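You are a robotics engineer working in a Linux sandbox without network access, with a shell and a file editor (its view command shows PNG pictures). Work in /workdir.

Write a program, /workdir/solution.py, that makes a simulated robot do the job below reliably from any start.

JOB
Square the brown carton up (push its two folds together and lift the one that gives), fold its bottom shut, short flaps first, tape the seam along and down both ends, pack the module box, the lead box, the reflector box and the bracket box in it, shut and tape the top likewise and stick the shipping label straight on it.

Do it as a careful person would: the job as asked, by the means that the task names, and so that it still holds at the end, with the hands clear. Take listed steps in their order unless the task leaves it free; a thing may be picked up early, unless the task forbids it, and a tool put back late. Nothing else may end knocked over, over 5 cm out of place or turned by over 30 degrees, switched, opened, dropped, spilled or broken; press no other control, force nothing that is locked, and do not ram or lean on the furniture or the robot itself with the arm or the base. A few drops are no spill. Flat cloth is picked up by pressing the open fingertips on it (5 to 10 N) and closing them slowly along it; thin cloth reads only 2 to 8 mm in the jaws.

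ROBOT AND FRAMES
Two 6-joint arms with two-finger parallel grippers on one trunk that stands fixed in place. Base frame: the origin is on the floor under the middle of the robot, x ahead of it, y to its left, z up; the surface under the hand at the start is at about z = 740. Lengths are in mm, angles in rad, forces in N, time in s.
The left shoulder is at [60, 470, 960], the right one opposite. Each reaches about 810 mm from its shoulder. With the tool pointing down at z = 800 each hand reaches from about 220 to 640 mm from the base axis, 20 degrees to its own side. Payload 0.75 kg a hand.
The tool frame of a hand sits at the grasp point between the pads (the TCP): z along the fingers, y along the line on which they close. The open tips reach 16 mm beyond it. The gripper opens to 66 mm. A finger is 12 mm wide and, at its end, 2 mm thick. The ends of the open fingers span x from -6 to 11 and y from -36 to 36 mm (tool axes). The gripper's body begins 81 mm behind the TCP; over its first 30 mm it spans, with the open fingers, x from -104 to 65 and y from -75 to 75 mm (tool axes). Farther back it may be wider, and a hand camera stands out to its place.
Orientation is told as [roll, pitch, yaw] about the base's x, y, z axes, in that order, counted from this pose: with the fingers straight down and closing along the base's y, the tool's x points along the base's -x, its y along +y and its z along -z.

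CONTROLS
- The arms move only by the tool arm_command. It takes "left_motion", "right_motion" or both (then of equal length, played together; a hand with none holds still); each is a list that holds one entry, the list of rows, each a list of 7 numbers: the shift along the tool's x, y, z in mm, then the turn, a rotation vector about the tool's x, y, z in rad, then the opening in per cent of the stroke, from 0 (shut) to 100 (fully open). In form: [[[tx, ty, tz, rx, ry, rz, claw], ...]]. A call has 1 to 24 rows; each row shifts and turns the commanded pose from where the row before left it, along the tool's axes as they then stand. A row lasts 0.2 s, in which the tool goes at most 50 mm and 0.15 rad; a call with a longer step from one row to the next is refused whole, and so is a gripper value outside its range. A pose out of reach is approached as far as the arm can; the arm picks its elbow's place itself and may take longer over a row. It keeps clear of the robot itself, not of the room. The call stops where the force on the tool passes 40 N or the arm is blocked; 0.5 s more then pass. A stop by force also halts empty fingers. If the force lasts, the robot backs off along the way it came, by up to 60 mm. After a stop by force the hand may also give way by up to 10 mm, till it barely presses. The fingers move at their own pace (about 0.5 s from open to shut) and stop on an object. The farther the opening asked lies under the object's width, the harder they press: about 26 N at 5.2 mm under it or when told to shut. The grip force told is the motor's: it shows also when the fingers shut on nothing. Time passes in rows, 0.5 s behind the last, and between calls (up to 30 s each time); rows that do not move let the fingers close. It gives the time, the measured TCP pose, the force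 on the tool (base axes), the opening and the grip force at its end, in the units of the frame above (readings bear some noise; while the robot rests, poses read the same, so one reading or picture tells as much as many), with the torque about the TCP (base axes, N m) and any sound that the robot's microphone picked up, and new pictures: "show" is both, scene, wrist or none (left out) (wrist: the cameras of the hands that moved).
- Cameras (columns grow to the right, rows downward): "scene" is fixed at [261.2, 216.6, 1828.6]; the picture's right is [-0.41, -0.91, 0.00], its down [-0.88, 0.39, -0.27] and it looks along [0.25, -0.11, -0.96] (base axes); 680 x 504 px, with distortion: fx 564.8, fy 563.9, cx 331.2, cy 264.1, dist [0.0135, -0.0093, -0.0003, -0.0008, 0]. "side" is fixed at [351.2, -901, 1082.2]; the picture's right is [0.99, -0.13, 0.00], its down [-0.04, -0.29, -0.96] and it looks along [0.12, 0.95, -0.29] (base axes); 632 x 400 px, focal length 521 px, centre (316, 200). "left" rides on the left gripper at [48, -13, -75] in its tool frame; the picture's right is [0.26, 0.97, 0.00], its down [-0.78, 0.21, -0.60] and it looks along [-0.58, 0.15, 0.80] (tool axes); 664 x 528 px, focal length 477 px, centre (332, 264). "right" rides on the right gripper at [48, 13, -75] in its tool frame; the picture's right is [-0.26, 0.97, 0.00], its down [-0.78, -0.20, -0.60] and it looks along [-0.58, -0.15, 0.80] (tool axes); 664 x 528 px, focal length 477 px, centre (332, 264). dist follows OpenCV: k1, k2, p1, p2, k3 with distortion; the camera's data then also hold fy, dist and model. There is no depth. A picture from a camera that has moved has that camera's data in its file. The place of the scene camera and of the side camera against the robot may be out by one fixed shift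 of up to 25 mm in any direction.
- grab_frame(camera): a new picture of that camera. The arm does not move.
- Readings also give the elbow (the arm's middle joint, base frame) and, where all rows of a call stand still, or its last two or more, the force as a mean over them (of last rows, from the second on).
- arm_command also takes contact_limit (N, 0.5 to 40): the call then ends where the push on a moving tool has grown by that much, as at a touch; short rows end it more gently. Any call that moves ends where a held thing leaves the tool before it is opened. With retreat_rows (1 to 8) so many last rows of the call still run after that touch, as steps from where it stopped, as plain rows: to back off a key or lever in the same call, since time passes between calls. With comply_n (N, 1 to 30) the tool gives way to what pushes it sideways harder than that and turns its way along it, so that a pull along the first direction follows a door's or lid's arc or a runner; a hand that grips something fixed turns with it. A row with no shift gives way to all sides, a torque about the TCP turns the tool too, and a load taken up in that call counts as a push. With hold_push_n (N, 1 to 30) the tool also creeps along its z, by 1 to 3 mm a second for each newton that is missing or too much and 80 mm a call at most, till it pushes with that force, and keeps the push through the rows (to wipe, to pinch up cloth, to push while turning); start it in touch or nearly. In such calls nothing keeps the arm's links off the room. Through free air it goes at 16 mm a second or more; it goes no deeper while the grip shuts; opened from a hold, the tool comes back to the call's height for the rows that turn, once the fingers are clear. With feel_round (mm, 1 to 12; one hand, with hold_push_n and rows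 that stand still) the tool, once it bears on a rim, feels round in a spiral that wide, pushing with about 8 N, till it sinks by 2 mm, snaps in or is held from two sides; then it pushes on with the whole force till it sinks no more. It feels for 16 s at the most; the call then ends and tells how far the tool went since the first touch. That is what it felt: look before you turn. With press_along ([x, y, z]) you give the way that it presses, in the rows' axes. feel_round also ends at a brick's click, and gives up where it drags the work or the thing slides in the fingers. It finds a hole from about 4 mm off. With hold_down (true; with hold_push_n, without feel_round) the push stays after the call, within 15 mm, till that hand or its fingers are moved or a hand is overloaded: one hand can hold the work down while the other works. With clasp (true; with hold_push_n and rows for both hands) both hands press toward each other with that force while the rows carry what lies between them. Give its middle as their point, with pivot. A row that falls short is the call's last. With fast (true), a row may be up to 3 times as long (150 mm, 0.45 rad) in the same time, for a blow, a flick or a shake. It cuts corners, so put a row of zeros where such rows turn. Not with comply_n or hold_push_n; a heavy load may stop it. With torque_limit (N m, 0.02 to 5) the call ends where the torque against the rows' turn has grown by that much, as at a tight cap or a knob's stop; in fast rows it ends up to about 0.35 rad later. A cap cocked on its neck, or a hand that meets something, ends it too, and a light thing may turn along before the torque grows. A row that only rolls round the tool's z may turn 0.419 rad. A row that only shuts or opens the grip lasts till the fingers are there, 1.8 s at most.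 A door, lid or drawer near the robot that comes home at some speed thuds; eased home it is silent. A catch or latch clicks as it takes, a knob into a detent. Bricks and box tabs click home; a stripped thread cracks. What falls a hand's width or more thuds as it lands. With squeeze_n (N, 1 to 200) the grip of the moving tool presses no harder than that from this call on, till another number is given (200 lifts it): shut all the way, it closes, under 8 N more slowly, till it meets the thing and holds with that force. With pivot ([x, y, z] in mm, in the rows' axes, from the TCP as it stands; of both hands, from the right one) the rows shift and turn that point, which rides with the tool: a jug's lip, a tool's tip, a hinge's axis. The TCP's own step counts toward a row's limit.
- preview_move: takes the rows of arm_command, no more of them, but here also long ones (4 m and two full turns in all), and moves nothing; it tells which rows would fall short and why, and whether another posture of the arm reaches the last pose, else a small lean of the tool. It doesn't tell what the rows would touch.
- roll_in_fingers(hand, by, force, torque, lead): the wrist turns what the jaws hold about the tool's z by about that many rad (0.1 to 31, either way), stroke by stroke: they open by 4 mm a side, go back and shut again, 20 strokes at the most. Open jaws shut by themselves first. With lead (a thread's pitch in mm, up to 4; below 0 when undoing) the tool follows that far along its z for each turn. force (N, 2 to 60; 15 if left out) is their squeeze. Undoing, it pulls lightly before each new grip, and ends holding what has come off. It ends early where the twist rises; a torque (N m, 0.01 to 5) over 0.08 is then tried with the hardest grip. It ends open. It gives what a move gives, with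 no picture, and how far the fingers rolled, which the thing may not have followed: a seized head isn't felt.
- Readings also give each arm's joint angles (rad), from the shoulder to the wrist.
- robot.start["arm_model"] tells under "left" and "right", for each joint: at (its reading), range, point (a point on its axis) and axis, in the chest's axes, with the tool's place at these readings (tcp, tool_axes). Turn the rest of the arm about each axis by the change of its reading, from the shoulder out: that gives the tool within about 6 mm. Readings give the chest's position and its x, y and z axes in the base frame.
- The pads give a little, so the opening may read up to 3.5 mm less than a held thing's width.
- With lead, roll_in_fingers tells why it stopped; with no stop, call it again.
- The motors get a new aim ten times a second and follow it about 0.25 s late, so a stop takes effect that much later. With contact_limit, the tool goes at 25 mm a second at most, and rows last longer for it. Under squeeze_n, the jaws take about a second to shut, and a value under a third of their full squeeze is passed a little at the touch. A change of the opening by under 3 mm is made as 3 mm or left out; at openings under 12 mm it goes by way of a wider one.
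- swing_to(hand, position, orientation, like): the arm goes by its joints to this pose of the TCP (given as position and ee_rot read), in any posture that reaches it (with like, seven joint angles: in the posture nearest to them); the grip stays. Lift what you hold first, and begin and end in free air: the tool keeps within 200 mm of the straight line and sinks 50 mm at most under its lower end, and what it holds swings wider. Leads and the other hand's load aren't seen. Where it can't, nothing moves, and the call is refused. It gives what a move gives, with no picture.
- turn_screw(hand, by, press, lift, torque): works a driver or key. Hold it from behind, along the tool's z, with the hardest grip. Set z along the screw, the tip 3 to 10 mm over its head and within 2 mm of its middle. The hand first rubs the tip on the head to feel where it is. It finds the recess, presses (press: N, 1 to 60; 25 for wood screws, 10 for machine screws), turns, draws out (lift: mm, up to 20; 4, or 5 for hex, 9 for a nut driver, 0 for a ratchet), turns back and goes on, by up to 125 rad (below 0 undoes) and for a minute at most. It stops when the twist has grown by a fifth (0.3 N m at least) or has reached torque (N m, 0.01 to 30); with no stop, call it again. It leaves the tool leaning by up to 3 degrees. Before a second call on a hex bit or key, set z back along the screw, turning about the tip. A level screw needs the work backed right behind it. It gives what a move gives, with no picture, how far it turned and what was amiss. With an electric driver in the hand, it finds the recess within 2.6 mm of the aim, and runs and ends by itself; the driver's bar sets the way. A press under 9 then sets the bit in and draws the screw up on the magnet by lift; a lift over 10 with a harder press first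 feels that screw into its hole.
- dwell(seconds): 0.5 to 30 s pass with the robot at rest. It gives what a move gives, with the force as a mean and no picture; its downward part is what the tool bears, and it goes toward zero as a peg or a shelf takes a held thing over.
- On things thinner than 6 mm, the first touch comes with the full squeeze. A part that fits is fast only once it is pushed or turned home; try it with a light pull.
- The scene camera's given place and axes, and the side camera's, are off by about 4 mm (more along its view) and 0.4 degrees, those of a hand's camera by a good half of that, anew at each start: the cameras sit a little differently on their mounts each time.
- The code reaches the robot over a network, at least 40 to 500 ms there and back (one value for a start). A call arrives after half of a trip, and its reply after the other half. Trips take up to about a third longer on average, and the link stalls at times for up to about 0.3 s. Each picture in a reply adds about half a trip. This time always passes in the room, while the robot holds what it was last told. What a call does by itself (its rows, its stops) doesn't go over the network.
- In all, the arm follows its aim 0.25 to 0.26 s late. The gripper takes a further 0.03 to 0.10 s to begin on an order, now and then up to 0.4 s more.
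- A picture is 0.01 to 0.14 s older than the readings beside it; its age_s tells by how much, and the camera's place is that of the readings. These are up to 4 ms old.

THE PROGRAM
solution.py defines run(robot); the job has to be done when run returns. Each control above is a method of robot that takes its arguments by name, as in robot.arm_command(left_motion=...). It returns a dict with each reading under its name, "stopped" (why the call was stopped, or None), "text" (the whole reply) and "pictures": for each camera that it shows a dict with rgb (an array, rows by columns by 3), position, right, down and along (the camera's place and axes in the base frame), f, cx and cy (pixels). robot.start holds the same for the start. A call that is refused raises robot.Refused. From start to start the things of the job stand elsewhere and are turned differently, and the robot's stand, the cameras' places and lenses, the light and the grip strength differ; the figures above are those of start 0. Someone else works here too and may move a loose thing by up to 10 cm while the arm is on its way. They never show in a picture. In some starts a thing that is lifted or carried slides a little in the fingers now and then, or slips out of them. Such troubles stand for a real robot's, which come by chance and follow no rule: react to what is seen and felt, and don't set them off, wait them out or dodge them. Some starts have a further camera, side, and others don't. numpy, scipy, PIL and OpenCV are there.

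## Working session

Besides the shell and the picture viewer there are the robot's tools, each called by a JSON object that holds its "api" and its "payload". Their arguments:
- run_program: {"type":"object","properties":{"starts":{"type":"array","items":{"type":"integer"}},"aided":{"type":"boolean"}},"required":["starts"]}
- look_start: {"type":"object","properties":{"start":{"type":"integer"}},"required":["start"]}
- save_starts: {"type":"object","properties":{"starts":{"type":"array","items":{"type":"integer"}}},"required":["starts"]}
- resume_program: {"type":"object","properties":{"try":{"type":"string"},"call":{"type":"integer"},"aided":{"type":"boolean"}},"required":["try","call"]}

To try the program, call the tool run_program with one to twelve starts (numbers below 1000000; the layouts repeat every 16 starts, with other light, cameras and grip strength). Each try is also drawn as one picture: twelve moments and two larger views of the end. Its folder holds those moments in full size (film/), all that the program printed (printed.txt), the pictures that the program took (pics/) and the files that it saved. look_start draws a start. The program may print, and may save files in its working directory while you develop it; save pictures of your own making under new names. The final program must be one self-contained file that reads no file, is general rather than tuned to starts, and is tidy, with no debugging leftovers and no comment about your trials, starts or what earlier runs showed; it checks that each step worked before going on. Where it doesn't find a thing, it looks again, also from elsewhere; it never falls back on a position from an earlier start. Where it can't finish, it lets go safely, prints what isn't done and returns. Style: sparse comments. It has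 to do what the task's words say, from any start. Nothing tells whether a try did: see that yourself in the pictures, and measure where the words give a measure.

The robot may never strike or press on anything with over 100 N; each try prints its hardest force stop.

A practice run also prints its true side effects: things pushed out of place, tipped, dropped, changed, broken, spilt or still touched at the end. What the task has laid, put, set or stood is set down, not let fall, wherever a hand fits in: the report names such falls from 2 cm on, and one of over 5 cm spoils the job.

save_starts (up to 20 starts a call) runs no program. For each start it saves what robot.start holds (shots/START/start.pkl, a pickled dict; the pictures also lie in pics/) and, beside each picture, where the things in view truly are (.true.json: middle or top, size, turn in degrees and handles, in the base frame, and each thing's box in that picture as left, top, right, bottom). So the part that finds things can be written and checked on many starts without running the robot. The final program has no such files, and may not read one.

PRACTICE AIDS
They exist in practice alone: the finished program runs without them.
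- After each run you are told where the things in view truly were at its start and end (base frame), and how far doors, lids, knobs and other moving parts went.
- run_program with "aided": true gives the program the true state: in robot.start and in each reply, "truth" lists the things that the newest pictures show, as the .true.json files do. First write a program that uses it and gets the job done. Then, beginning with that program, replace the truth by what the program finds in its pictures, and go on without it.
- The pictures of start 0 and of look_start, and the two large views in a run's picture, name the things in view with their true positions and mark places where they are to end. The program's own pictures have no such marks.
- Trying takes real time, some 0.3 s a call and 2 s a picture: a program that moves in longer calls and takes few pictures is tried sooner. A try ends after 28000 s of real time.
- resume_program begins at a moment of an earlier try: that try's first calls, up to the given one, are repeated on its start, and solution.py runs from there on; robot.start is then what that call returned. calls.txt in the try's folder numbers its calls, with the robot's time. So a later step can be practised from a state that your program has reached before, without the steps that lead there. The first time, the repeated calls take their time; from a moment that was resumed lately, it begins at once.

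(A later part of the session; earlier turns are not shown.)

{"api": "run_program", "payload": {"starts": [108,109,110,111,135,136,122,115,112,117,113,118], "aided": true}}

```text
start 108: the program ran to its end; ended at 2016 s after 843 calls; force stops 0; side effects: none; picture: runs/126_start108/film.png
truly, at the start (base frame, mm): brown carton middle [428.0, 97.0, 742.0], turned -71.0 degrees; module box middle [378.0, 320.0, 758.0], turned -80.0 degrees; brown carton inside top [386.0, 83.0, 818.0], turned -71.0 degrees; lead box middle [484.0, 361.0, 755.0], turned -14.0 degrees; reflector box middle [497.0, 474.0, 751.0], turned 7.0 degrees; bracket box middle [534.0, -449.0, 756.0], turned -41.0 degrees; shipping label middle [637.0, 298.0, 815.0], turned -79.0 degrees; brown carton front bottom flap middle [345.0, 68.0, 742.0], turned to 0.0 degrees (shut 90.0, open 0.0); brown carton left bottom flap middle [337.0, 102.0, 748.0], turned to 0.0 degrees (shut 90.0, open 0.0); brown carton back bottom flap middle [394.0, -74.0, 751.0], turned to 0.0 degrees (shut 90.0, open 0.0); brown carton left wall middle [417.0, 130.0, 748.0], turned to 2.0 degrees (shut 90.0, open 0.0); brown carton back wall middle [478.0, -44.0, 751.0], turned to 178.0 degrees (shut 90.0, open 0.0); brown carton front top flap middle [512.0, 127.0, 742.0], turned to 0.0 degrees (shut 90.0, open 0.0); brown carton left top flap middle [497.0, 159.0, 748.0], turned to 0.0 degrees (shut 90.0, open 0.0); brown carton back top flap middle [562.0, -15.0, 751.0], turned to 0.0 degrees (shut 90.0, open 0.0); label feeder middle [662.0, 303.0, 777.0], turned -79.0 degrees
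truly, at the end (base frame, mm): brown carton middle [347.0, -66.0, 792.0], turned 141.0 degrees; module box middle [425.0, 28.0, 765.0], turned -39.0 degrees; brown carton inside top [394.0, -6.0, 748.0], turned 141.0 degrees; lead box middle [372.0, -32.0, 758.0], turned -129.0 degrees; reflector box middle [373.0, -27.0, 784.0], turned 51.0 degrees; bracket box middle [373.0, -29.0, 811.0], turned 52.0 degrees; shipping label middle [413.0, 20.0, 845.0], turned -129.0 degrees
truly, parts that move: brown carton front bottom flap turns from 90 (shut) to 0 (open) degrees: 0 at the start, -1.2 to 90.3 on the way, 90 at the end; brown carton left bottom flap turns from 90 (shut) to 0 (open) degrees: 0 at the start, 0 to 142 on the way, 89.7 at the end; brown carton back bottom flap turns from 90 (shut) to 0 (open) degrees: 0 at the start, -6.7 to 90.3 on the way, 90 at the end; brown carton left wall turns from 90 (shut) to 0 (open) degrees: 2 at the start, 2 to 125.4 on the way, 89.9 at the end; brown carton back wall turns from 90 (shut) to 0 (open) degrees: 178 at the start, 54.6 to 178 on the way, 90.1 at the end; brown carton front top flap turns from 90 (shut) to 0 (open) degrees: 0 at the start, -99.5 to 90.3 on the way, 90.2 at the end; brown carton left top flap turns from 90 (shut) to 0 (open) degrees: 0 at the start, 0 to 136.7 on the way, 90 at the end; brown carton back top flap turns from 90 (shut) to 0 (open) degrees: 0 at the start, -99.6 to 90.3 on the way, 90.3 at the end
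   #451 arm_command: stopped in row 7 (left hand): the held thing left the tool; the commanded pose is now the measured one | STOPPED stopped in row 7 (left hand): the he
pack: stopped in row 7 (left hand): the held thing left the tool; the commanded pose is now the measured one
pack: the bracket box was moved
tape seam: the gun has slid in the fingers

start 109: the program ran to its end; ended at 1109 s after 482 calls; force stops 0; side effects: none; picture: runs/126_start109/film.png
truly, at the start (base frame, mm): brown carton middle [425.0, 55.0, 742.0], turned -90.0 degrees; module box middle [305.0, 272.0, 758.0], turned -105.0 degrees; brown carton inside top [380.0, 55.0, 818.0], turned -90.0 degrees; lead box middle [445.0, 244.0, 755.0], turned 174.0 degrees; reflector box middle [401.0, 463.0, 751.0], turned 10.0 degrees; bracket box middle [419.0, -461.0, 756.0], turned 79.0 degrees; shipping label middle [555.0, 270.0, 815.0], turned -90.0 degrees; label feeder middle [581.0, 270.0, 777.0], turned -90.0 degrees; brown carton back bottom flap middle [336.0, -95.0, 751.0], turned to 0.0 degrees (shut 90.0, open 0.0); brown carton front bottom flap middle [336.0, 55.0, 742.0], turned to 0.0 degrees (shut 90.0, open 0.0); brown carton left bottom flap middle [340.0, 90.0, 748.0], turned to 0.0 degrees (shut 90.0, open 0.0); brown carton back wall middle [425.0, -95.0, 751.0], turned to 178.0 degrees (shut 90.0, open 0.0); brown carton left wall middle [425.0, 90.0, 748.0], turned to 2.0 degrees (shut 90.0, open 0.0); brown carton left top flap middle [510.0, 90.0, 748.0], turned to 0.0 degrees (shut 90.0, open 0.0); brown carton front top flap middle [514.0, 55.0, 742.0], turned to 0.0 degrees (shut 90.0, open 0.0); brown carton back top flap middle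 [514.0, -95.0, 751.0], turned to 0.0 degrees (shut 90.0, open 0.0)
truly, at the end (base frame, mm): brown carton middle [388.0, -24.0, 866.0], turned -6.0 degrees; module box middle [305.0, 272.0, 758.0], turned -105.0 degrees; brown carton inside top [395.0, 53.0, 911.0], turned -6.0 degrees; lead box middle [445.0, 244.0, 755.0], turned 174.0 degrees; reflector box middle [401.0, 463.0, 751.0], turned 10.0 degrees; bracket box middle [419.0, -461.0, 756.0], turned 79.0 degrees; shipping label middle [555.0, 270.0, 815.0], turned -90.0 degrees
truly, parts that move: brown carton back bottom flap turns from 90 (shut) to 0 (open) degrees: 0 at the start, -7.6 to 90.3 on the way, 89.8 at the end; brown carton front bottom flap turns from 90 (shut) to 0 (open) degrees: 0 at the start, -0.6 to 90.4 on the way, 90 at the end; brown carton left bottom flap turns from 90 (shut) to 0 (open) degrees: 0 at the start, 0 to 141.8 on the way, 89.7 at the end; brown carton back wall turns from 90 (shut) to 0 (open) degrees: 178 at the start, 54.3 to 178 on the way, 90.8 at the end; brown carton left wall turns from 90 (shut) to 0 (open) degrees: 2 at the start, 2 to 125.7 on the way, 89.2 at the end; brown carton left top flap turns from 90 (shut) to 0 (open) degrees: 0 at the start, 0 to 0 on the way, 0 at the end; brown carton front top flap turns from 90 (shut) to 0 (open) degrees: 0 at the start, -1.8 to 6.1 on the way, 1.7 at the end; brown carton back top flap turns from 90 (shut) to 0 (open) degrees: 0 at the start, -1.4 to 7.9 on the way, 1.5 at the end
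turn over: the carton is not turned over
turn over: the carton is not turned over
turn over: the carton is not turned over
turn over: the carton is not turned over
GAVE UP Failed('the carton is not turned over') ['turn_over:2229', 'check:23']
end [482] | true [([388.0, -24.0, 866.0], -6.0, 90)]

start 110: the program ran to its end; ended at 2022 s after 784 calls; force stops 0; side effects: none; picture: runs/126_start110/film.png
truly, at the start (base frame, mm): brown carton middle [439.0, 115.0, 742.0], turned -90.0 degrees; module box middle [376.0, 404.0, 758.0], turned -98.0 degrees; brown carton inside top [395.0, 115.0, 818.0], turned -90.0 degrees; lead box middle [511.0, 316.0, 755.0], turned -26.0 degrees; reflector box middle [514.0, 432.0, 751.0], turned 161.0 degrees; bracket box middle [437.0, -406.0, 756.0], turned -1.0 degrees; shipping label middle [636.0, 352.0, 815.0], turned -113.0 degrees; brown carton back bottom flap middle [351.0, -35.0, 751.0], turned to 0.0 degrees (shut 90.0, open 0.0); brown carton back wall middle [440.0, -35.0, 751.0], turned to 178.0 degrees (shut 90.0, open 0.0); brown carton front bottom flap middle [350.0, 114.0, 742.0], turned to 0.0 degrees (shut 90.0, open 0.0); brown carton left bottom flap middle [354.0, 150.0, 748.0], turned to 0.0 degrees (shut 90.0, open 0.0); brown carton left wall middle [439.0, 150.0, 748.0], turned to 2.0 degrees (shut 90.0, open 0.0); brown carton back top flap middle [529.0, -35.0, 751.0], turned to 0.0 degrees (shut 90.0, open 0.0); brown carton front top flap middle [528.0, 115.0, 742.0], turned to 0.0 degrees (shut 90.0, open 0.0); label feeder middle [660.0, 341.0, 777.0], turned -113.0 degrees; brown carton left top flap middle [524.0, 150.0, 748.0], turned to 0.0 degrees (shut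 90.0, open 0.0)
truly, at the end (base frame, mm): brown carton middle [347.0, -66.0, 792.0], turned 140.0 degrees; module box middle [424.0, 29.0, 765.0], turned -41.0 degrees; brown carton inside top [397.0, -7.0, 748.0], turned 140.0 degrees; lead box middle [373.0, -32.0, 758.0], turned -130.0 degrees; reflector box middle [376.0, -26.0, 784.0], turned -130.0 degrees; bracket box middle [373.0, -31.0, 811.0], turned -129.0 degrees; shipping label middle [415.0, 18.0, 845.0], turned -130.0 degrees
truly, parts that move: brown carton back bottom flap turns from 90 (shut) to 0 (open) degrees: 0 at the start, -6.2 to 90.3 on the way, 90 at the end; brown carton back wall turns from 90 (shut) to 0 (open) degrees: 178 at the start, 56 to 178 on the way, 92.2 at the end; brown carton front bottom flap turns from 90 (shut) to 0 (open) degrees: 0 at the start, -0.6 to 90.3 on the way, 90 at the end; brown carton left bottom flap turns from 90 (shut) to 0 (open) degrees: 0 at the start, 0 to 142.8 on the way, 89.7 at the end; brown carton left wall turns from 90 (shut) to 0 (open) degrees: 2 at the start, 2 to 124 on the way, 87.8 at the end; brown carton back top flap turns from 90 (shut) to 0 (open) degrees: 0 at the start, -97.8 to 90.3 on the way, 90.3 at the end; brown carton front top flap turns from 90 (shut) to 0 (open) degrees: 0 at the start, -101 to 90.3 on the way, 90.1 at the end; brown carton left top flap turns from 90 (shut) to 0 (open) degrees: 0 at the start, 0 to 136.7 on the way, 90 at the end

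start 111: the program ran to its end; ended at 1870 s after 787 calls; force stops 0; side effects: none; picture: runs/126_start111/film.png
truly, at the start (base frame, mm): brown carton middle [449.0, 54.0, 742.0], turned -92.0 degrees; module box middle [278.0, 418.0, 758.0], turned -91.0 degrees; brown carton inside top [404.0, 56.0, 818.0], turned -92.0 degrees; lead box middle [460.0, 279.0, 755.0], turned -127.0 degrees; reflector box middle [390.0, 435.0, 751.0], turned -119.0 degrees; bracket box middle [369.0, -460.0, 756.0], turned -141.0 degrees; shipping label middle [600.0, 267.0, 815.0], turned -97.0 degrees; brown carton back bottom flap middle [354.0, -92.0, 751.0], turned to 0.0 degrees (shut 90.0, open 0.0); brown carton back wall middle [443.0, -96.0, 751.0], turned to 178.0 degrees (shut 90.0, open 0.0); brown carton front bottom flap middle [360.0, 57.0, 742.0], turned to 0.0 degrees (shut 90.0, open 0.0); brown carton left bottom flap middle [365.0, 92.0, 748.0], turned to 0.0 degrees (shut 90.0, open 0.0); brown carton left wall middle [450.0, 89.0, 748.0], turned to 2.0 degrees (shut 90.0, open 0.0); brown carton back top flap middle [531.0, -99.0, 751.0], turned to 0.0 degrees (shut 90.0, open 0.0); brown carton front top flap middle [537.0, 50.0, 742.0], turned to 0.0 degrees (shut 90.0, open 0.0); brown carton left top flap middle [535.0, 86.0, 748.0], turned to 0.0 degrees (shut 90.0, open 0.0); red tape gun middle [448.0, -302.0, 769.0], turned -10.0 degrees
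truly, at the end (base frame, mm): brown carton middle [357.0, -66.0, 792.0], turned 140.0 degrees; module box middle [440.0, 24.0, 765.0], turned -40.0 degrees; brown carton inside top [406.0, -7.0, 748.0], turned 140.0 degrees; lead box middle [384.0, -34.0, 758.0], turned -131.0 degrees; reflector box middle [389.0, -25.0, 784.0], turned -130.0 degrees; bracket box middle [390.0, -29.0, 811.0], turned 49.0 degrees; shipping label middle [427.0, 17.0, 845.0], turned -130.0 degrees
truly, parts that move: brown carton back bottom flap turns from 90 (shut) to 0 (open) degrees: 0 at the start, -8.3 to 90.3 on the way, 90 at the end; brown carton back wall turns from 90 (shut) to 0 (open) degrees: 178 at the start, 54 to 178 on the way, 90 at the end; brown carton front bottom flap turns from 90 (shut) to 0 (open) degrees: 0 at the start, -0.2 to 90.3 on the way, 90 at the end; brown carton left bottom flap turns from 90 (shut) to 0 (open) degrees: 0 at the start, 0 to 140.2 on the way, 89.7 at the end; brown carton left wall turns from 90 (shut) to 0 (open) degrees: 2 at the start, 2 to 126 on the way, 90 at the end; brown carton back top flap turns from 90 (shut) to 0 (open) degrees: 0 at the start, -98 to 90.3 on the way, 90.3 at the end; brown carton front top flap turns from 90 (shut) to 0 (open) degrees: 0 at the start, -101.7 to 90.3 on the way, 90.1 at the end; brown carton left top flap turns from 90 (shut) to 0 (open) degrees: 0 at the start, 0 to 136.7 on the way, 90 at the end

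start 135: the program ran to its end; ended at 2135 s after 840 calls; force stops 0; side effects: none; picture: runs/126_start135/film.png
truly, at the start (base frame, mm): brown carton middle [390.0, 10.0, 742.0], turned -75.0 degrees; module box middle [347.0, 305.0, 758.0], turned -90.0 degrees; brown carton inside top [347.0, -2.0, 818.0], turned -75.0 degrees; lead box middle [455.0, 212.0, 755.0], turned -175.0 degrees; reflector box middle [412.0, 448.0, 751.0], turned 27.0 degrees; bracket box middle [306.0, -480.0, 756.0], turned -87.0 degrees; shipping label middle [574.0, 325.0, 815.0], turned -119.0 degrees; brown carton back bottom flap middle [344.0, -158.0, 751.0], turned to 0.0 degrees (shut 90.0, open 0.0); brown carton back wall middle [429.0, -135.0, 751.0], turned to 178.0 degrees (shut 90.0, open 0.0); brown carton front bottom flap middle [304.0, -14.0, 742.0], turned to 0.0 degrees (shut 90.0, open 0.0); brown carton left bottom flap middle [298.0, 21.0, 748.0], turned to 0.0 degrees (shut 90.0, open 0.0); brown carton left wall middle [380.0, 44.0, 748.0], turned to 2.0 degrees (shut 90.0, open 0.0); brown carton right wall middle [439.0, -169.0, 744.0], turned to 2.0 degrees (shut 90.0, open 0.0); brown carton back top flap middle [515.0, -111.0, 751.0], turned to 0.0 degrees (shut 90.0, open 0.0); brown carton front top flap middle [475.0, 33.0, 742.0], turned to 0.0 degrees (shut 90.0, open 0.0); brown carton left top flap middle [462.0, 66.0, 748.0], turned to 0.0 degrees (shut 90.0, open 0.0)
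truly, at the end (base frame, mm): brown carton middle [353.0, -65.0, 792.0], turned 141.0 degrees; module box middle [433.0, 28.0, 765.0], turned -39.0 degrees; brown carton inside top [401.0, -5.0, 748.0], turned 141.0 degrees; lead box middle [379.0, -32.0, 758.0], turned -129.0 degrees; reflector box middle [383.0, -27.0, 784.0], turned -129.0 degrees; bracket box middle [378.0, -31.0, 811.0], turned 51.0 degrees; shipping label middle [421.0, 19.0, 845.0], turned -129.0 degrees
truly, parts that move: brown carton back bottom flap turns from 90 (shut) to 0 (open) degrees: 0 at the start, -7.4 to 90.4 on the way, 90 at the end; brown carton back wall turns from 90 (shut) to 0 (open) degrees: 178 at the start, 54.3 to 178 on the way, 89.9 at the end; brown carton front bottom flap turns from 90 (shut) to 0 (open) degrees: 0 at the start, -0.4 to 90.4 on the way, 90 at the end; brown carton left bottom flap turns from 90 (shut) to 0 (open) degrees: 0 at the start, 0 to 140 on the way, 89.7 at the end; brown carton left wall turns from 90 (shut) to 0 (open) degrees: 2 at the start, 2 to 125.7 on the way, 90.1 at the end; brown carton right wall turns from 90 (shut) to 0 (open) degrees: 2 at the start, 2 to 125.7 on the way, 90.1 at the end; brown carton back top flap turns from 90 (shut) to 0 (open) degrees: 0 at the start, -101.1 to 90.3 on the way, 90.3 at the end; brown carton front top flap turns from 90 (shut) to 0 (open) degrees: 0 at the start, -100.5 to 90.3 on the way, 90.2 at the end

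start 136: the program ran to its end; ended at 1400 s after 633 calls; force stops 0; side effects: none; picture: runs/126_start136/film.png
truly, at the start (base frame, mm): brown carton middle [475.0, -45.0, 742.0], turned -90.0 degrees; module box middle [356.0, 291.0, 758.0], turned 65.0 degrees; brown carton inside top [430.0, -45.0, 818.0], turned -90.0 degrees; lead box middle [506.0, 115.0, 755.0], turned 91.0 degrees; reflector box middle [483.0, 235.0, 751.0], turned -49.0 degrees; bracket box middle [482.0, -531.0, 756.0], turned 168.0 degrees; shipping label middle [605.0, 170.0, 815.0], turned -90.0 degrees; brown carton left bottom flap middle [390.0, -10.0, 748.0], turned to 0.0 degrees (shut 90.0, open 0.0); brown carton left wall middle [475.0, -10.0, 748.0], turned to 2.0 degrees (shut 90.0, open 0.0); brown carton front bottom flap middle [386.0, -45.0, 742.0], turned to 0.0 degrees (shut 90.0, open 0.0); label feeder middle [631.0, 170.0, 777.0], turned -90.0 degrees; brown carton back bottom flap middle [386.0, -195.0, 751.0], turned to 0.0 degrees (shut 90.0, open 0.0); brown carton left top flap middle [560.0, -10.0, 748.0], turned to 0.0 degrees (shut 90.0, open 0.0); brown carton right bottom flap middle [390.0, -230.0, 744.0], turned to -0.0 degrees (shut 90.0, open 0.0); brown carton front top flap middle [564.0, -45.0, 742.0], turned to 0.0 degrees (shut 90.0, open 0.0); brown carton back wall middle [475.0, -195.0, 751.0], turned to 178.0 degrees (shut 90.0, open 0.0)
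truly, at the end (base frame, mm): brown carton middle [377.0, -46.0, 792.0], turned 165.0 degrees; module box middle [405.0, 72.0, 765.0], turned 166.0 degrees; brown carton inside top [397.0, 28.0, 748.0], turned 165.0 degrees; lead box middle [385.0, -4.0, 758.0], turned -105.0 degrees; reflector box middle [466.0, 368.0, 751.0], turned -28.0 degrees; bracket box middle [482.0, -531.0, 756.0], turned 168.0 degrees; shipping label middle [605.0, 170.0, 815.0], turned -90.0 degrees; brown carton back top flap middle [420.0, 134.0, 866.0], turned to -53.9 degrees (shut 90.0, open 0.0); label feeder middle [631.0, 170.0, 777.0], turned -90.0 degrees; brown carton back wall middle [412.0, 104.0, 792.0], turned to 92.2 degrees (shut 90.0, open 0.0); brown carton back bottom flap middle [402.0, 67.0, 742.0], turned to 90.0 degrees (shut 90.0, open 0.0); brown carton right bottom flap middle [324.0, 50.0, 745.0], turned to 89.7 degrees (shut 90.0, open 0.0); brown carton right wall middle [287.0, 59.0, 792.0], turned to 87.8 degrees (shut 90.0, open 0.0); brown carton left bottom flap middle [465.0, 9.0, 745.0], turned to 89.7 degrees (shut 90.0, open 0.0); brown carton right top flap middle [287.0, 58.0, 877.0], turned to 0.0 degrees (shut 90.0, open 0.0); brown carton left wall middle [503.0, 0.0, 792.0], turned to 87.8 degrees (shut 90.0, open 0.0)
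truly, parts that move: brown carton left bottom flap turns from 90 (shut) to 0 (open) degrees: 0 at the start, 0 to 138.2 on the way, 89.7 at the end; brown carton left wall turns from 90 (shut) to 0 (open) degrees: 2 at the start, 2 to 124 on the way, 87.8 at the end; brown carton front bottom flap turns from 90 (shut) to 0 (open) degrees: 0 at the start, -3.6 to 90.3 on the way, 90 at the end; brown carton back bottom flap turns from 90 (shut) to 0 (open) degrees: 0 at the start, -6.1 to 90.3 on the way, 90 at the end; brown carton left top flap turns from 90 (shut) to 0 (open) degrees: 0 at the start, -0.8 to 0 on the way, -0.5 at the end; brown carton right bottom flap turns from 90 (shut) to 0 (open) degrees: -0 at the start, -0 to 140.3 on the way, 89.7 at the end; brown carton front top flap turns from 90 (shut) to 0 (open) degrees: 0 at the start, -100.7 to 13.3 on the way, -54.7 at the end; brown carton back wall turns from 90 (shut) to 0 (open) degrees: 178 at the start, 56 to 178 on the way, 92.2 at the end
pack: the module box was moved
pack: the reflector box was moved
pack: the fingers have not met the reflector box
pack: the fingers have not met the reflector box
pack: the fingers have not met the reflector box
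GAVE UP Failed('the fingers have not met the reflector box') ['pack:2895', 'put_in:2876', 'pick:2858', 'take_box:1499']
end [633] | true [395.  29. 792.] az -15 axis [  0   0 100] th 88 bb=90 bt=-54 lb=90 rb=90

start 122: the program ran to its end; ended at 2229 s after 882 calls; force stops 0; side effects: none; picture: runs/126_start122/film.png
truly, at the start (base frame, mm): brown carton middle [440.0, -5.0, 742.0], turned -77.0 degrees; module box middle [536.0, 323.0, 758.0], turned 170.0 degrees; brown carton inside top [397.0, -15.0, 818.0], turned -77.0 degrees; lead box middle [294.0, 340.0, 755.0], turned 82.0 degrees; reflector box middle [410.0, 228.0, 751.0], turned -180.0 degrees; bracket box middle [412.0, -549.0, 756.0], turned 47.0 degrees; shipping label middle [583.0, 154.0, 815.0], turned -86.0 degrees; brown carton front bottom flap middle [353.0, -24.0, 742.0], turned to 0.0 degrees (shut 90.0, open 0.0); brown carton back bottom flap middle [387.0, -171.0, 751.0], turned to 0.0 degrees (shut 90.0, open 0.0); brown carton left bottom flap middle [349.0, 11.0, 748.0], turned to 0.0 degrees (shut 90.0, open 0.0); brown carton left wall middle [432.0, 30.0, 748.0], turned to 2.0 degrees (shut 90.0, open 0.0); brown carton right bottom flap middle [398.0, -204.0, 744.0], turned to -0.0 degrees (shut 90.0, open 0.0); label feeder middle [609.0, 156.0, 777.0], turned -86.0 degrees; brown carton left top flap middle [515.0, 49.0, 748.0], turned to 0.0 degrees (shut 90.0, open 0.0); brown carton back wall middle [473.0, -151.0, 751.0], turned to 178.0 degrees (shut 90.0, open 0.0); brown carton front top flap middle [527.0, 15.0, 742.0], turned to 0.0 degrees (shut 90.0, open 0.0)
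truly, at the end (base frame, mm): brown carton middle [353.0, -64.0, 792.0], turned 141.0 degrees; shipping label middle [414.0, 18.0, 845.0], turned -134.0 degrees; sensor housing middle [425.0, 800.0, 751.0], turned -80.0 degrees; sensor housing middle [365.0, 875.0, 751.0], turned -96.0 degrees
truly, parts that move: brown carton front bottom flap turns from 90 (shut) to 0 (open) degrees: 0 at the start, -0.3 to 90.3 on the way, 90 at the end; brown carton back bottom flap turns from 90 (shut) to 0 (open) degrees: 0 at the start, -8.3 to 90.3 on the way, 90 at the end; brown carton left bottom flap turns from 90 (shut) to 0 (open) degrees: 0 at the start, 0 to 141.9 on the way, 89.7 at the end; brown carton left wall turns from 90 (shut) to 0 (open) degrees: 2 at the start, 2 to 124.1 on the way, 89.9 at the end; brown carton right bottom flap turns from 90 (shut) to 0 (open) degrees: -0 at the start, -0.1 to 140.5 on the way, 89.7 at the end; brown carton left top flap turns from 90 (shut) to 0 (open) degrees: 0 at the start, -0.2 to 136.7 on the way, 89.9 at the end; brown carton back wall turns from 90 (shut) to 0 (open) degrees: 178 at the start, 55.9 to 178 on the way, 90.1 at the end; brown carton front top flap turns from 90 (shut) to 0 (open) degrees: 0 at the start, -100.6 to 90.3 on the way, 90.1 at the end
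pack: the lead box was moved
   #540 arm_command: stopped in row 5 (right hand): the held thing left the tool; the commanded pose is now the measured one | STOPPED stopped in row 5 (right hand): the 
pack: stopped in row 5 (right hand): the held thing left the tool; the commanded pose is now the measured one
stick label: the label does not lie straight on the carton
stick label: the label does not lie straight on the carton
stick label: the label does not lie straight on the carton
stick label: the label does not lie straight on the carton
GAVE UP Failed('the label does not lie straight on the carton') ['stick_label:3042', 'check:23']
end [882] | true [([353.0, -64.0, 792.0], 141.0, 90)]

start 115: the program ran to its end; ended at 2307 s after 1107 calls; force stops 0; side effects: none; picture: runs/126_start115/film.png
truly, at the start (base frame, mm): brown carton middle [389.0, 115.0, 742.0], turned -110.0 degrees; module box middle [260.0, 458.0, 758.0], turned 68.0 degrees; brown carton inside top [347.0, 130.0, 818.0], turned -110.0 degrees; lead box middle [380.0, 381.0, 755.0], turned -32.0 degrees; reflector box middle [375.0, 489.0, 751.0], turned -90.0 degrees; bracket box middle [369.0, -328.0, 756.0], turned 10.0 degrees; shipping label middle [555.0, 377.0, 815.0], turned -107.0 degrees; brown carton back bottom flap middle [255.0, 4.0, 751.0], turned to 0.0 degrees (shut 90.0, open 0.0); brown carton back wall middle [339.0, -26.0, 751.0], turned to 178.0 degrees (shut 90.0, open 0.0); label feeder middle [580.0, 369.0, 777.0], turned -107.0 degrees; brown carton back top flap middle [423.0, -56.0, 751.0], turned to 0.0 degrees (shut 90.0, open 0.0); brown carton front bottom flap middle [306.0, 145.0, 742.0], turned to 0.0 degrees (shut 90.0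, open 0.0); brown carton left bottom flap middle [321.0, 177.0, 748.0], turned to 0.0 degrees (shut 90.0, open 0.0); brown carton left wall middle [401.0, 148.0, 748.0], turned to 2.0 degrees (shut 90.0, open 0.0); brown carton front top flap middle [473.0, 85.0, 742.0], turned to 0.0 degrees (shut 90.0, open 0.0); brown carton left top flap middle [481.0, 120.0, 748.0], turned to 0.0 degrees (shut 90.0, open 0.0)
truly, at the end (base frame, mm): brown carton middle [315.0, -51.0, 792.0], turned 148.0 degrees; module box middle [380.0, 53.0, 765.0], turned 149.0 degrees; brown carton inside top [355.0, 15.0, 748.0], turned 148.0 degrees; lead box middle [333.0, -12.0, 758.0], turned -122.0 degrees; reflector box middle [337.0, -7.0, 784.0], turned -121.0 degrees; bracket box middle [337.0, -11.0, 811.0], turned -122.0 degrees; shipping label middle [370.0, 40.0, 845.0], turned -122.0 degrees
truly, parts that move: brown carton back bottom flap turns from 90 (shut) to 0 (open) degrees: 0 at the start, -7.7 to 90.3 on the way, 90 at the end; brown carton back wall turns from 90 (shut) to 0 (open) degrees: 178 at the start, 53.8 to 178 on the way, 90.2 at the end; brown carton back top flap turns from 90 (shut) to 0 (open) degrees: 0 at the start, -98.5 to 90.3 on the way, 90.3 at the end; brown carton front bottom flap turns from 90 (shut) to 0 (open) degrees: 0 at the start, -1.4 to 90.3 on the way, 90 at the end; brown carton left bottom flap turns from 90 (shut) to 0 (open) degrees: 0 at the start, 0 to 140.5 on the way, 89.7 at the end; brown carton left wall turns from 90 (shut) to 0 (open) degrees: 2 at the start, 2 to 126.2 on the way, 89.8 at the end; brown carton front top flap turns from 90 (shut) to 0 (open) degrees: 0 at the start, -100.3 to 90.3 on the way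, 90.2 at the end; brown carton left top flap turns from 90 (shut) to 0 (open) degrees: 0 at the start, 0 to 136.7 on the way, 90 at the end
tape seam: the tape does not run along the seam and down both ends
tape seam: the tape does not run along the seam and down both ends
tape seam: the tape does not run along the seam and down both ends
pack: the lead box was moved

start 112: the program ran to its end; ended at 2098 s after 841 calls; force stops 0; side effects: none; picture: runs/126_start112/film.png
truly, at the start (base frame, mm): brown carton middle [414.0, 85.0, 742.0], turned -65.0 degrees; module box middle [348.0, 312.0, 758.0], turned -66.0 degrees; brown carton inside top [374.0, 66.0, 818.0], turned -65.0 degrees; lead box middle [496.0, 306.0, 755.0], turned 88.0 degrees; reflector box middle [594.0, 490.0, 751.0], turned -179.0 degrees; bracket box middle [415.0, -430.0, 756.0], turned 11.0 degrees; shipping label middle [661.0, 228.0, 815.0], turned -91.0 degrees; brown carton back bottom flap middle [398.0, -89.0, 751.0], turned to 0.0 degrees (shut 90.0, open 0.0); brown carton right bottom flap middle [416.0, -119.0, 744.0], turned to -0.0 degrees (shut 90.0, open 0.0); brown carton back wall middle [478.0, -51.0, 751.0], turned to 178.0 degrees (shut 90.0, open 0.0); brown carton front bottom flap middle [334.0, 47.0, 742.0], turned to 0.0 degrees (shut 90.0, open 0.0); brown carton left bottom flap middle [322.0, 80.0, 748.0], turned to 0.0 degrees (shut 90.0, open 0.0); red tape gun middle [470.0, -245.0, 769.0], turned 14.0 degrees; brown carton left wall middle [399.0, 116.0, 748.0], turned to 2.0 degrees (shut 90.0, open 0.0); brown carton back top flap middle [558.0, -13.0, 751.0], turned to 0.0 degrees (shut 90.0, open 0.0); brown carton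 front top flap middle [494.0, 123.0, 742.0], turned to 0.0 degrees (shut 90.0, open 0.0)
truly, at the end (base frame, mm): brown carton middle [349.0, -63.0, 792.0], turned 140.0 degrees; module box middle [426.0, 33.0, 765.0], turned -39.0 degrees; brown carton inside top [398.0, -3.0, 748.0], turned 140.0 degrees; lead box middle [374.0, -29.0, 758.0], turned -130.0 degrees; reflector box middle [378.0, -24.0, 784.0], turned -130.0 degrees; bracket box middle [380.0, -26.0, 811.0], turned -129.0 degrees; shipping label middle [416.0, 22.0, 845.0], turned -129.0 degrees
truly, parts that move: brown carton back bottom flap turns from 90 (shut) to 0 (open) degrees: 0 at the start, -7.4 to 90.3 on the way, 90 at the end; brown carton right bottom flap turns from 90 (shut) to 0 (open) degrees: -0 at the start, -0 to 138.9 on the way, 89.7 at the end; brown carton back wall turns from 90 (shut) to 0 (open) degrees: 178 at the start, 57 to 178 on the way, 89.9 at the end; brown carton front bottom flap turns from 90 (shut) to 0 (open) degrees: 0 at the start, -1.2 to 90.3 on the way, 90 at the end; brown carton left bottom flap turns from 90 (shut) to 0 (open) degrees: 0 at the start, 0 to 141.2 on the way, 89.7 at the end; brown carton left wall turns from 90 (shut) to 0 (open) degrees: 2 at the start, 2 to 123 on the way, 90.1 at the end; brown carton back top flap turns from 90 (shut) to 0 (open) degrees: 0 at the start, -98.8 to 90.3 on the way, 90.3 at the end; brown carton front top flap turns from 90 (shut) to 0 (open) degrees: 0 at the start, -100.4 to 90.3 on the way, 90.1 at the end

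start 117: the program ran to its end; ended at 1948 s after 896 calls; force stops 0; side effects: none; picture: runs/126_start117/film.png
truly, at the start (base frame, mm): brown carton middle [397.0, 156.0, 742.0], turned -86.0 degrees; module box middle [350.0, 440.0, 758.0], turned -79.0 degrees; brown carton inside top [352.0, 154.0, 818.0], turned -86.0 degrees; lead box middle [591.0, 153.0, 755.0], turned 21.0 degrees; reflector box middle [460.0, 347.0, 751.0], turned 139.0 degrees; bracket box middle [334.0, -355.0, 756.0], turned 131.0 degrees; shipping label middle [568.0, 412.0, 815.0], turned -98.0 degrees; brown carton back bottom flap middle [318.0, 1.0, 751.0], turned to 0.0 degrees (shut 90.0, open 0.0); brown carton back wall middle [407.0, 7.0, 751.0], turned to 178.0 degrees (shut 90.0, open 0.0); brown carton front bottom flap middle [308.0, 151.0, 742.0], turned to 0.0 degrees (shut 90.0, open 0.0); brown carton left bottom flap middle [310.0, 186.0, 748.0], turned to 0.0 degrees (shut 90.0, open 0.0); brown carton back top flap middle [495.0, 13.0, 751.0], turned to 0.0 degrees (shut 90.0, open 0.0); label feeder middle [594.0, 409.0, 777.0], turned -98.0 degrees; brown carton left wall middle [394.0, 192.0, 748.0], turned to 2.0 degrees (shut 90.0, open 0.0); brown carton front top flap middle [485.0, 162.0, 742.0], turned to 0.0 degrees (shut 90.0, open 0.0); red tape gun middle [492.0, -162.0, 769.0], turned 10.0 degrees
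truly, at the end (base frame, mm): brown carton middle [352.0, 10.0, 792.0], turned 137.0 degrees; module box middle [439.0, 96.0, 765.0], turned 136.0 degrees; brown carton inside top [405.0, 66.0, 748.0], turned 137.0 degrees; lead box middle [381.0, 41.0, 758.0], turned -134.0 degrees; reflector box middle [383.0, 46.0, 784.0], turned 46.0 degrees; bracket box middle [384.0, 44.0, 811.0], turned 47.0 degrees; shipping label middle [428.0, 90.0, 845.0], turned -133.0 degrees
truly, parts that move: brown carton back bottom flap turns from 90 (shut) to 0 (open) degrees: 0 at the start, -7.4 to 90.3 on the way, 90 at the end; brown carton back wall turns from 90 (shut) to 0 (open) degrees: 178 at the start, 53.8 to 178 on the way, 90.2 at the end; brown carton front bottom flap turns from 90 (shut) to 0 (open) degrees: 0 at the start, -0.6 to 90.3 on the way, 90 at the end; brown carton left bottom flap turns from 90 (shut) to 0 (open) degrees: 0 at the start, 0 to 140.1 on the way, 89.7 at the end; brown carton back top flap turns from 90 (shut) to 0 (open) degrees: 0 at the start, -98.9 to 90.3 on the way, 90.2 at the end; brown carton left wall turns from 90 (shut) to 0 (open) degrees: 2 at the start, 2 to 126.2 on the way, 89.8 at the end; brown carton front top flap turns from 90 (shut) to 0 (open) degrees: 0 at the start, -100.2 to 90.3 on the way, 90.1 at the end; brown carton left top flap turns from 90 (shut) to 0 (open) degrees: 0 at the start, -0.1 to 136.7 on the way, 89.9 at the end

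start 113: the program ran to its end; ended at 1875 s after 754 calls; force stops 0; side effects: none; picture: runs/126_start113/film.png
truly, at the start (base frame, mm): brown carton middle [475.0, 155.0, 742.0], turned -90.0 degrees; module box middle [365.0, 415.0, 758.0], turned -88.0 degrees; brown carton inside top [430.0, 155.0, 818.0], turned -90.0 degrees; lead box middle [509.0, 433.0, 755.0], turned -116.0 degrees; reflector box middle [497.0, 560.0, 751.0], turned -174.0 degrees; bracket box middle [362.0, -408.0, 756.0], turned 43.0 degrees; shipping label middle [605.0, 370.0, 815.0], turned -90.0 degrees; brown carton back bottom flap middle [386.0, 5.0, 751.0], turned to 0.0 degrees (shut 90.0, open 0.0); brown carton left bottom flap middle [390.0, 190.0, 748.0], turned to 0.0 degrees (shut 90.0, open 0.0); label feeder middle [631.0, 370.0, 777.0], turned -90.0 degrees; brown carton right bottom flap middle [390.0, -30.0, 744.0], turned to -0.0 degrees (shut 90.0, open 0.0); brown carton left wall middle [475.0, 190.0, 748.0], turned to 2.0 degrees (shut 90.0, open 0.0); brown carton front bottom flap middle [386.0, 155.0, 742.0], turned to 0.0 degrees (shut 90.0, open 0.0); brown carton back wall middle [475.0, 5.0, 751.0], turned to 178.0 degrees (shut 90.0, open 0.0); brown carton left top flap middle [560.0, 190.0, 748.0], turned to 0.0 degrees (shut 90.0, open 0.0); brown carton right wall middle [475.0, -30.0, 744.0], turned to 2.0 degrees (shut 90.0, open 0.0)
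truly, at the end (base frame, mm): brown carton middle [362.0, -75.0, 792.0], turned 145.0 degrees; module box middle [429.0, 25.0, 765.0], turned -34.0 degrees; brown carton inside top [406.0, -12.0, 748.0], turned 145.0 degrees; lead box middle [385.0, -37.0, 758.0], turned 55.0 degrees; reflector box middle [386.0, -36.0, 784.0], turned 55.0 degrees; bracket box middle [387.0, -38.0, 811.0], turned 55.0 degrees; shipping label middle [425.0, 15.0, 845.0], turned -125.0 degrees
truly, parts that move: brown carton back bottom flap turns from 90 (shut) to 0 (open) degrees: 0 at the start, -7.9 to 90.3 on the way, 90 at the end; brown carton left bottom flap turns from 90 (shut) to 0 (open) degrees: 0 at the start, 0 to 142.1 on the way, 89.7 at the end; brown carton right bottom flap turns from 90 (shut) to 0 (open) degrees: -0 at the start, -0 to 139.7 on the way, 89.7 at the end; brown carton left wall turns from 90 (shut) to 0 (open) degrees: 2 at the start, 2 to 124.1 on the way, 89.9 at the end; brown carton front bottom flap turns from 90 (shut) to 0 (open) degrees: 0 at the start, -0.4 to 90.3 on the way, 90 at the end; brown carton back wall turns from 90 (shut) to 0 (open) degrees: 178 at the start, 55.9 to 178 on the way, 90.1 at the end; brown carton left top flap turns from 90 (shut) to 0 (open) degrees: 0 at the start, -0.8 to 136.7 on the way, 90 at the end; brown carton right wall turns from 90 (shut) to 0 (open) degrees: 2 at the start, 2 to 124.1 on the way, 89.9 at the end

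start 118: the program ran to its end; ended at 1845 s after 814 calls; force stops 0; side effects: none; picture: runs/126_start118/film.png
truly, at the start (base frame, mm): brown carton middle [312.0, 40.0, 742.0], turned -87.0 degrees; module box middle [263.0, 326.0, 758.0], turned -70.0 degrees; brown carton inside top [267.0, 38.0, 818.0], turned -87.0 degrees; lead box middle [422.0, 255.0, 755.0], turned 1.0 degrees; reflector box middle [387.0, 405.0, 751.0], turned -109.0 degrees; bracket box middle [359.0, -483.0, 756.0], turned 117.0 degrees; shipping label middle [520.0, 286.0, 815.0], turned -82.0 degrees; label feeder middle [546.0, 290.0, 777.0], turned -82.0 degrees; brown carton back wall middle [320.0, -110.0, 751.0], turned to 178.0 degrees (shut 90.0, open 0.0); brown carton back bottom flap middle [232.0, -115.0, 751.0], turned to 0.0 degrees (shut 90.0, open 0.0); brown carton left wall middle [310.0, 75.0, 748.0], turned to 2.0 degrees (shut 90.0, open 0.0); brown carton front bottom flap middle [223.0, 35.0, 742.0], turned to 0.0 degrees (shut 90.0, open 0.0); brown carton left bottom flap middle [225.0, 70.0, 748.0], turned to 0.0 degrees (shut 90.0, open 0.0); brown carton back top flap middle [409.0, -105.0, 751.0], turned to 0.0 degrees (shut 90.0, open 0.0); brown carton front top flap middle [401.0, 45.0, 742.0], turned to 0.0 degrees (shut 90.0, open 0.0); brown carton left top flap middle [395.0, 80.0, 748.0], turned to 0.0 degrees (shut 90.0, open 0.0)
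truly, at the end (base frame, mm): brown carton middle [358.0, -64.0, 792.0], turned 141.0 degrees; module box middle [432.0, 30.0, 765.0], turned -38.0 degrees; brown carton inside top [406.0, -5.0, 748.0], turned 141.0 degrees; lead box middle [381.0, -29.0, 758.0], turned -130.0 degrees; reflector box middle [386.0, -26.0, 784.0], turned -129.0 degrees; bracket box middle [385.0, -30.0, 811.0], turned 51.0 degrees; shipping label middle [424.0, 20.0, 845.0], turned -129.0 degrees; sensor housing middle [375.0, 900.0, 751.0], turned -80.0 degrees
truly, parts that move: brown carton back wall turns from 90 (shut) to 0 (open) degrees: 178 at the start, 57.1 to 178 on the way, 90 at the end; brown carton back bottom flap turns from 90 (shut) to 0 (open) degrees: 0 at the start, -7.2 to 90.3 on the way, 90 at the end; brown carton left wall turns from 90 (shut) to 0 (open) degrees: 2 at the start, 2 to 122.9 on the way, 90 at the end; brown carton front bottom flap turns from 90 (shut) to 0 (open) degrees: 0 at the start, -3.6 to 90.3 on the way, 90 at the end; brown carton left bottom flap turns from 90 (shut) to 0 (open) degrees: 0 at the start, 0 to 138.5 on the way, 89.7 at the end; brown carton back top flap turns from 90 (shut) to 0 (open) degrees: 0 at the start, -99.1 to 90.3 on the way, 90.3 at the end; brown carton front top flap turns from 90 (shut) to 0 (open) degrees: 0 at the start, -100.5 to 90.3 on the way, 90.2 at the end; brown carton left top flap turns from 90 (shut) to 0 (open) degrees: 0 at the start, -0.6 to 136.8 on the way, 90 at the end
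```

```bash
cd /workdir; sed -n '/ck_07/,$p' runs/126_start109/log.txt | cut -c1-220; cat src/e_zhandle.py
```

```text
== ck_07_tape_seam: call 355 t 877 cpu 33
  survey [361] [379. -15.] az -32 177 th 90 short 88 long 90 | true [([340.0, -81.0, 866.0], -31.0, 90)]
  glance [370] | true [381. -16. 866.] az -31 axis [   0    0 -100] th 89 bb=90 fb=90 lb=90 rb=90
  survey [378] [400.  39.] az -10 177 th 90 short 88 long 90 | true [([389.0, -37.0, 866.0], -10.0, 90)]
  glance [389] | true [403.  38. 866.] az -10 axis [   0    0 -100] th 89 bb=90 fb=90 lb=90 rb=90
  survey [403] [400.  43.] az -8 177 th 90 short 88 long 90 | true [([390.0, -35.0, 792.0], 170.0, 90)]
turn over: the carton is not turned over
    misses left [-1.2 -1.2 -1.5] F [3.9, 3.4, 1.1] w 56.0 right [0.1 0.6 0.1] F [1.1, -0.3, -4.8] w 56.0
  survey [405] [399.  43.] az -8 177 th 90 short 88 long 90 | true [([390.0, -35.0, 792.0], 170.0, 90)]
  glance [415] | true [402.  41. 792.] az -10 axis [  0   0 100] th 89 bb=90 fb=90
  survey [429] [398.  47.] az -7 177 th 90 short 88 long 90 | true [([389.0, -32.0, 866.0], -8.0, 90)]
turn over: the carton is not turned over
    misses left [-0.7 -1.4 -1.3] F [3.3, 3.6, 1.0] w 56.0 right [0.5 0.5 0.2] F [0.4, -0.2, -5.1] w 56.0
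  survey [431] [398.  47.] az -7 177 th 90 short 88 long 90 | true [([389.0, -32.0, 866.0], -8.0, 90)]
  glance [441] | true [400.  44. 866.] az -8 axis [   0    0 -100] th 89 bb=90 fb=90 lb=90 rb=90
  survey [455] [396.  51.] az -6 177 th 90 short 88 long 90 | true [([390.0, -27.0, 792.0], 173.0, 90)]
turn over: the carton is not turned over
    misses left [0.3 0.4 2.3] F [2.1, 1.5, -1.4] w 56.0 right [ 0.2 -0.   0.1] F [1.7, -0.5, -4.4] w 56.0
  survey [457] [396.  51.] az -6 177 th 90 short 88 long 90 | true [([390.0, -27.0, 792.0], 173.0, 90)]
  glance [466] | true [399.  49. 793.] az -7 axis [  0   0 100] th 89 bb=90 fb=90
  survey [479] [393.  56.] az -5 177 th 90 short 88 long 90 | true [([388.0, -24.0, 866.0], -6.0, 90)]
turn over: the carton is not turned over
    misses left [0.9 0.3 1.4] F [2.6, 2.6, -2.7] w 56.0 right [0.9 0.5 0. ] F [1.6, 0.0, -4.3] w 56.0
GAVE UP Failed('the carton is not turned over') ['turn_over:2229', 'check:23']
== ck_failed: call 480 t 1107 cpu 41
end [482] | true [([388.0, -24.0, 866.0], -6.0, 90)]


# ---------------------------------------------------------------- handling loose things

GUN_HOLD = pose((-39, -18, -3), stance(0, 0, 180))
GUN_OPENING = 46.0
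GUN_POINTS = surface(gun_solids(pose()))


def on_edge(gun):
    return abs(gun[2, 2]) < 0.5


def holds_for(size):
    """Tool poses in a box's frame, with the fingers on two sides near its top, and their costs."""
    found = []
    for turn in (0, 90, 180, 270):
        if size[1 - turn // 90 % 2] < STROKE - 5:
            for pitch in (0, 15, -15, 30, -30, 42, -42):
                R = rot_z(rad(turn)) @ rot_y(rad(pitch)) @ DOWN
                found.append((abs(pitch) / 50, tip_at((0, 0, size[2] / 2 - min(15 + abs(pitch) / 10, size[2] - 7)), R)))
    return found


def width_in(size, hold):
    return np.abs(hold[:3, 1]) @ size


def reaching(T):
    return [T @ pose((0, 0, -70)), T, shifted(T, 50 * EZ)]


def grasps_for(job, name, solids):
    """The ways in which a hand can take a box, with their costs."""
    found = []
    for arm in job.rig.arms:
        for cost, hold in holds_for(job.sizes[name]):
            try:
                cost, _, posture = rate(arm, [(cost, reaching(job.places[name] @ hold), None)], OPEN_HAND, solids + [TOP], 10)
                found.append((cost, (arm, hold, posture)))
            except Failed:
                continue
    return found


def way_down(T):
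    return [T, T] + line(T, shifted(T, 50 * EZ), 8), STROKE


def take_box(job, name, arm, hold, posture):
    rig, before = job.rig, job.places[name]
    job.go(arm, posture, STROKE)
    rig.settle(arm)
    if not job.sight(rig.look(arm), name, 0.35):
        job.doubt(name, before)
    check(apart(before, job.places[name])[0] < 15, f"the {name} was moved")
    grasp = min((job.places[name] @ pose(R=rot_z(yaw)) @ hold for yaw in (0, np.pi)), key=lambda T: apart(T, arm.goal())[1])
    rig.move(arm, grasp @ pose((0, 0, -28)), step=12)
    rig.settle(arm, within=1.0)
    if job.still_there(rig.look(arm), name)[0] < 0.7:
        job.doubt(name, job.places[name])
    rig.move(arm, grasp, step=5, contact_limit=20)
    check(arm.miss() @ grasp[:3, 2] > -8, f"a finger has come down on the {name}")
    if abs(rig.grip(arm, 0) - width_in(job.sizes[name], hold) + 1) > 4:
        rig.grip(arm, STROKE)
        del job.places[name]
        raise Failed(f"the fingers have not met the {name}")
    job.take_up(arm, name, hold)
    job.way_back[arm] = way_down(grasp @ inv(hold))
    rig.move(arm, shifted(grasp, 50 * EZ), step=8)
    job.check_grip(arm)


def pinch_gun(job, grasp, posture):
    rig, arm = job.rig, job.rig.right
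    width = 34 if on_edge(job.places["tape gun"]) else 22
    opening = width + GUN_OPENING - 22
    job.go(arm, posture, opening)
    job.glance()
    rig.move(arm, grasp @ pose((0, 0, -35)), step=15)
    rig.settle(arm)
    rig.move(arm, grasp, step=7)
    if abs(rig.grip(arm, 0) - width - 0.5) > 5.5:
        rig.grip(arm, opening)
        rig.move(arm, reaching(grasp)[0])
        raise Failed("the fingers have not met the gun's handle")
    return opening


def gun_head(T):
    """The gun without its handle and with its roll a little short, to be kept clear of by a hand."""
    return [Solid(T @ pose(ROLL), (94, 94, 50), 47), *gun_solids(T)[2:]]


def plan_slide(job, carton, target):
    """The right hand's way to slide the gun over the table to this place."""
    here, solids = job.places["tape gun"], job.solids("tape gun") + [carton.bulk()]
    check(here[2, :3] @ target[2, :3] > 0.9, "the gun lies another way up")
    check(room(line(here, target, 15), GUN_POINTS, solids) > min(8.0, room([here], GUN_POINTS, solids) - 2), "the gun's way is barred")
    options = []
    for tilt, roll in product((0, 20, -20, 36, -36), (180, 0)):
        grip = GUN_HOLD[:3, 3] - 50 * EX * (tilt < 0 or on_edge(here))
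        first, last = (pose(apply(T, grip), stance(np.degrees(heading(T)), tilt, roll)) for T in (here, target))
        way = reaching(first)[:2] + reaching(last)[1::-1]
        options.append((abs(tilt) / 10, way, way))
    return rate(job.rig.right, options, np.vstack([BODY, finger_points(GUN_OPENING)]), solids, 10,
                [gun_head(T) for T in (here, here, target, target)])


def slide_gun(job, target):
    rig, arm = job.rig, job.rig.right
    _, way, posture = plan_slide(job, job.carton, target)
    opening = pinch_gun(job, way[1], posture)
    job.places["tape gun"] = target
    try:
        rig.move(arm, way[2], step=6, turn=0.04)
    finally:
        rig.grip(arm, opening)
    rig.move(arm, way[3], step=12)


def gun_places(job):
    return [job.gun_home] + [planar(x, y, 0, TABLE + GUN_LEVEL) for x in (470, 500, 440) for y in range(-270, -481, -30)]


def plan_aside(job, name, focus):
    """A place for a loose thing away from the focus, and the work that takes it there."""
    here, points = job.places[name], surface(job.body(name, pose()))
    solids = job.solids(name) + [job.carton.bulk()]
    if name == "tape gun":
        def plan(T):
            return plan_slide(job, job.carton, T)[0], (T, lambda: slide_gun(job, T))

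        places = gun_places(job)
    else:
        arm, hold, posture = cheapest(lambda grasp: (0, grasp), grasps_for(job, name, solids))

        def carry(T):
            take_box(job, name, arm, hold, posture)
            job.way_back[arm] = way_down(T)
            job.put_back(arm)

        def plan(T):
            cost, _, there = rate(arm, [(0, reaching(T @ hold), None)], OPEN_HAND, solids + [TOP])
            return cost + 2 * (there[4] * posture[4] < 0), (T, lambda: carry(T))

        places = [planar(x, arm.side * y, heading(here) + rad(turn), here[2, 3]) for x in np.arange(max(300, job.edge + 40), 540, 30)
                  for y in range(280, 601, 40) for turn in (0, 45, -45, 90)]
    candidates = []
    for T in places:
        x, y, _ = apply(T, points).T
        spare = room([T], points, solids)
        if spare > 20 and x.min() > job.edge - 30 * (name == "tape gun") + 15 and job.span[0] + 20 < y.min() and y.max() < job.span[1] - 20:
            candidates.append((3 * max(0.0, 1 - room([T], points, focus) / 280) + 3 * max(0.0, 1 - spare / 70) ** 2
                               + abs(T[0, 3] - 430) / 250 + apart(here, T)[1] / 4, T))
    return cheapest(plan, candidates)


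def with_room(job, plan, easy=np.inf, about=None):
    """Gives plan(job), whose first item is its cost. Where that fails or is not easy, things near the carton,
    or near the thing that it is about, are first put aside."""
    def trial(names):
        places, works = dict(job.places), []
        try:
            for name in names:
                job.places[name], work = plan_aside(job, name, [middle])
                works.append(work)
            found = plan(job)
            return max(found[0] - easy, 0.0), (found, names, works)
        finally:
            job.places = places

    middle = job.body(about, job.places[about])[0] if about else job.carton.bulk()
    near = sorted((name for name in job.loose if name in job.places and name not in ("label", about)),
                  key=lambda name: distances(job.body(name, job.places[name]), middle.points(40)).min())
    near.sort(key=lambda name: name == "tape gun")
    found, names, works = cheapest(trial, [(0.7 * n, names) for n in range(4) for names in combinations(near, n)])
    for name, work in zip(names, works):
        work()
    if names:
        job.survey(wanted=names)
    return plan(job) if names else found
```

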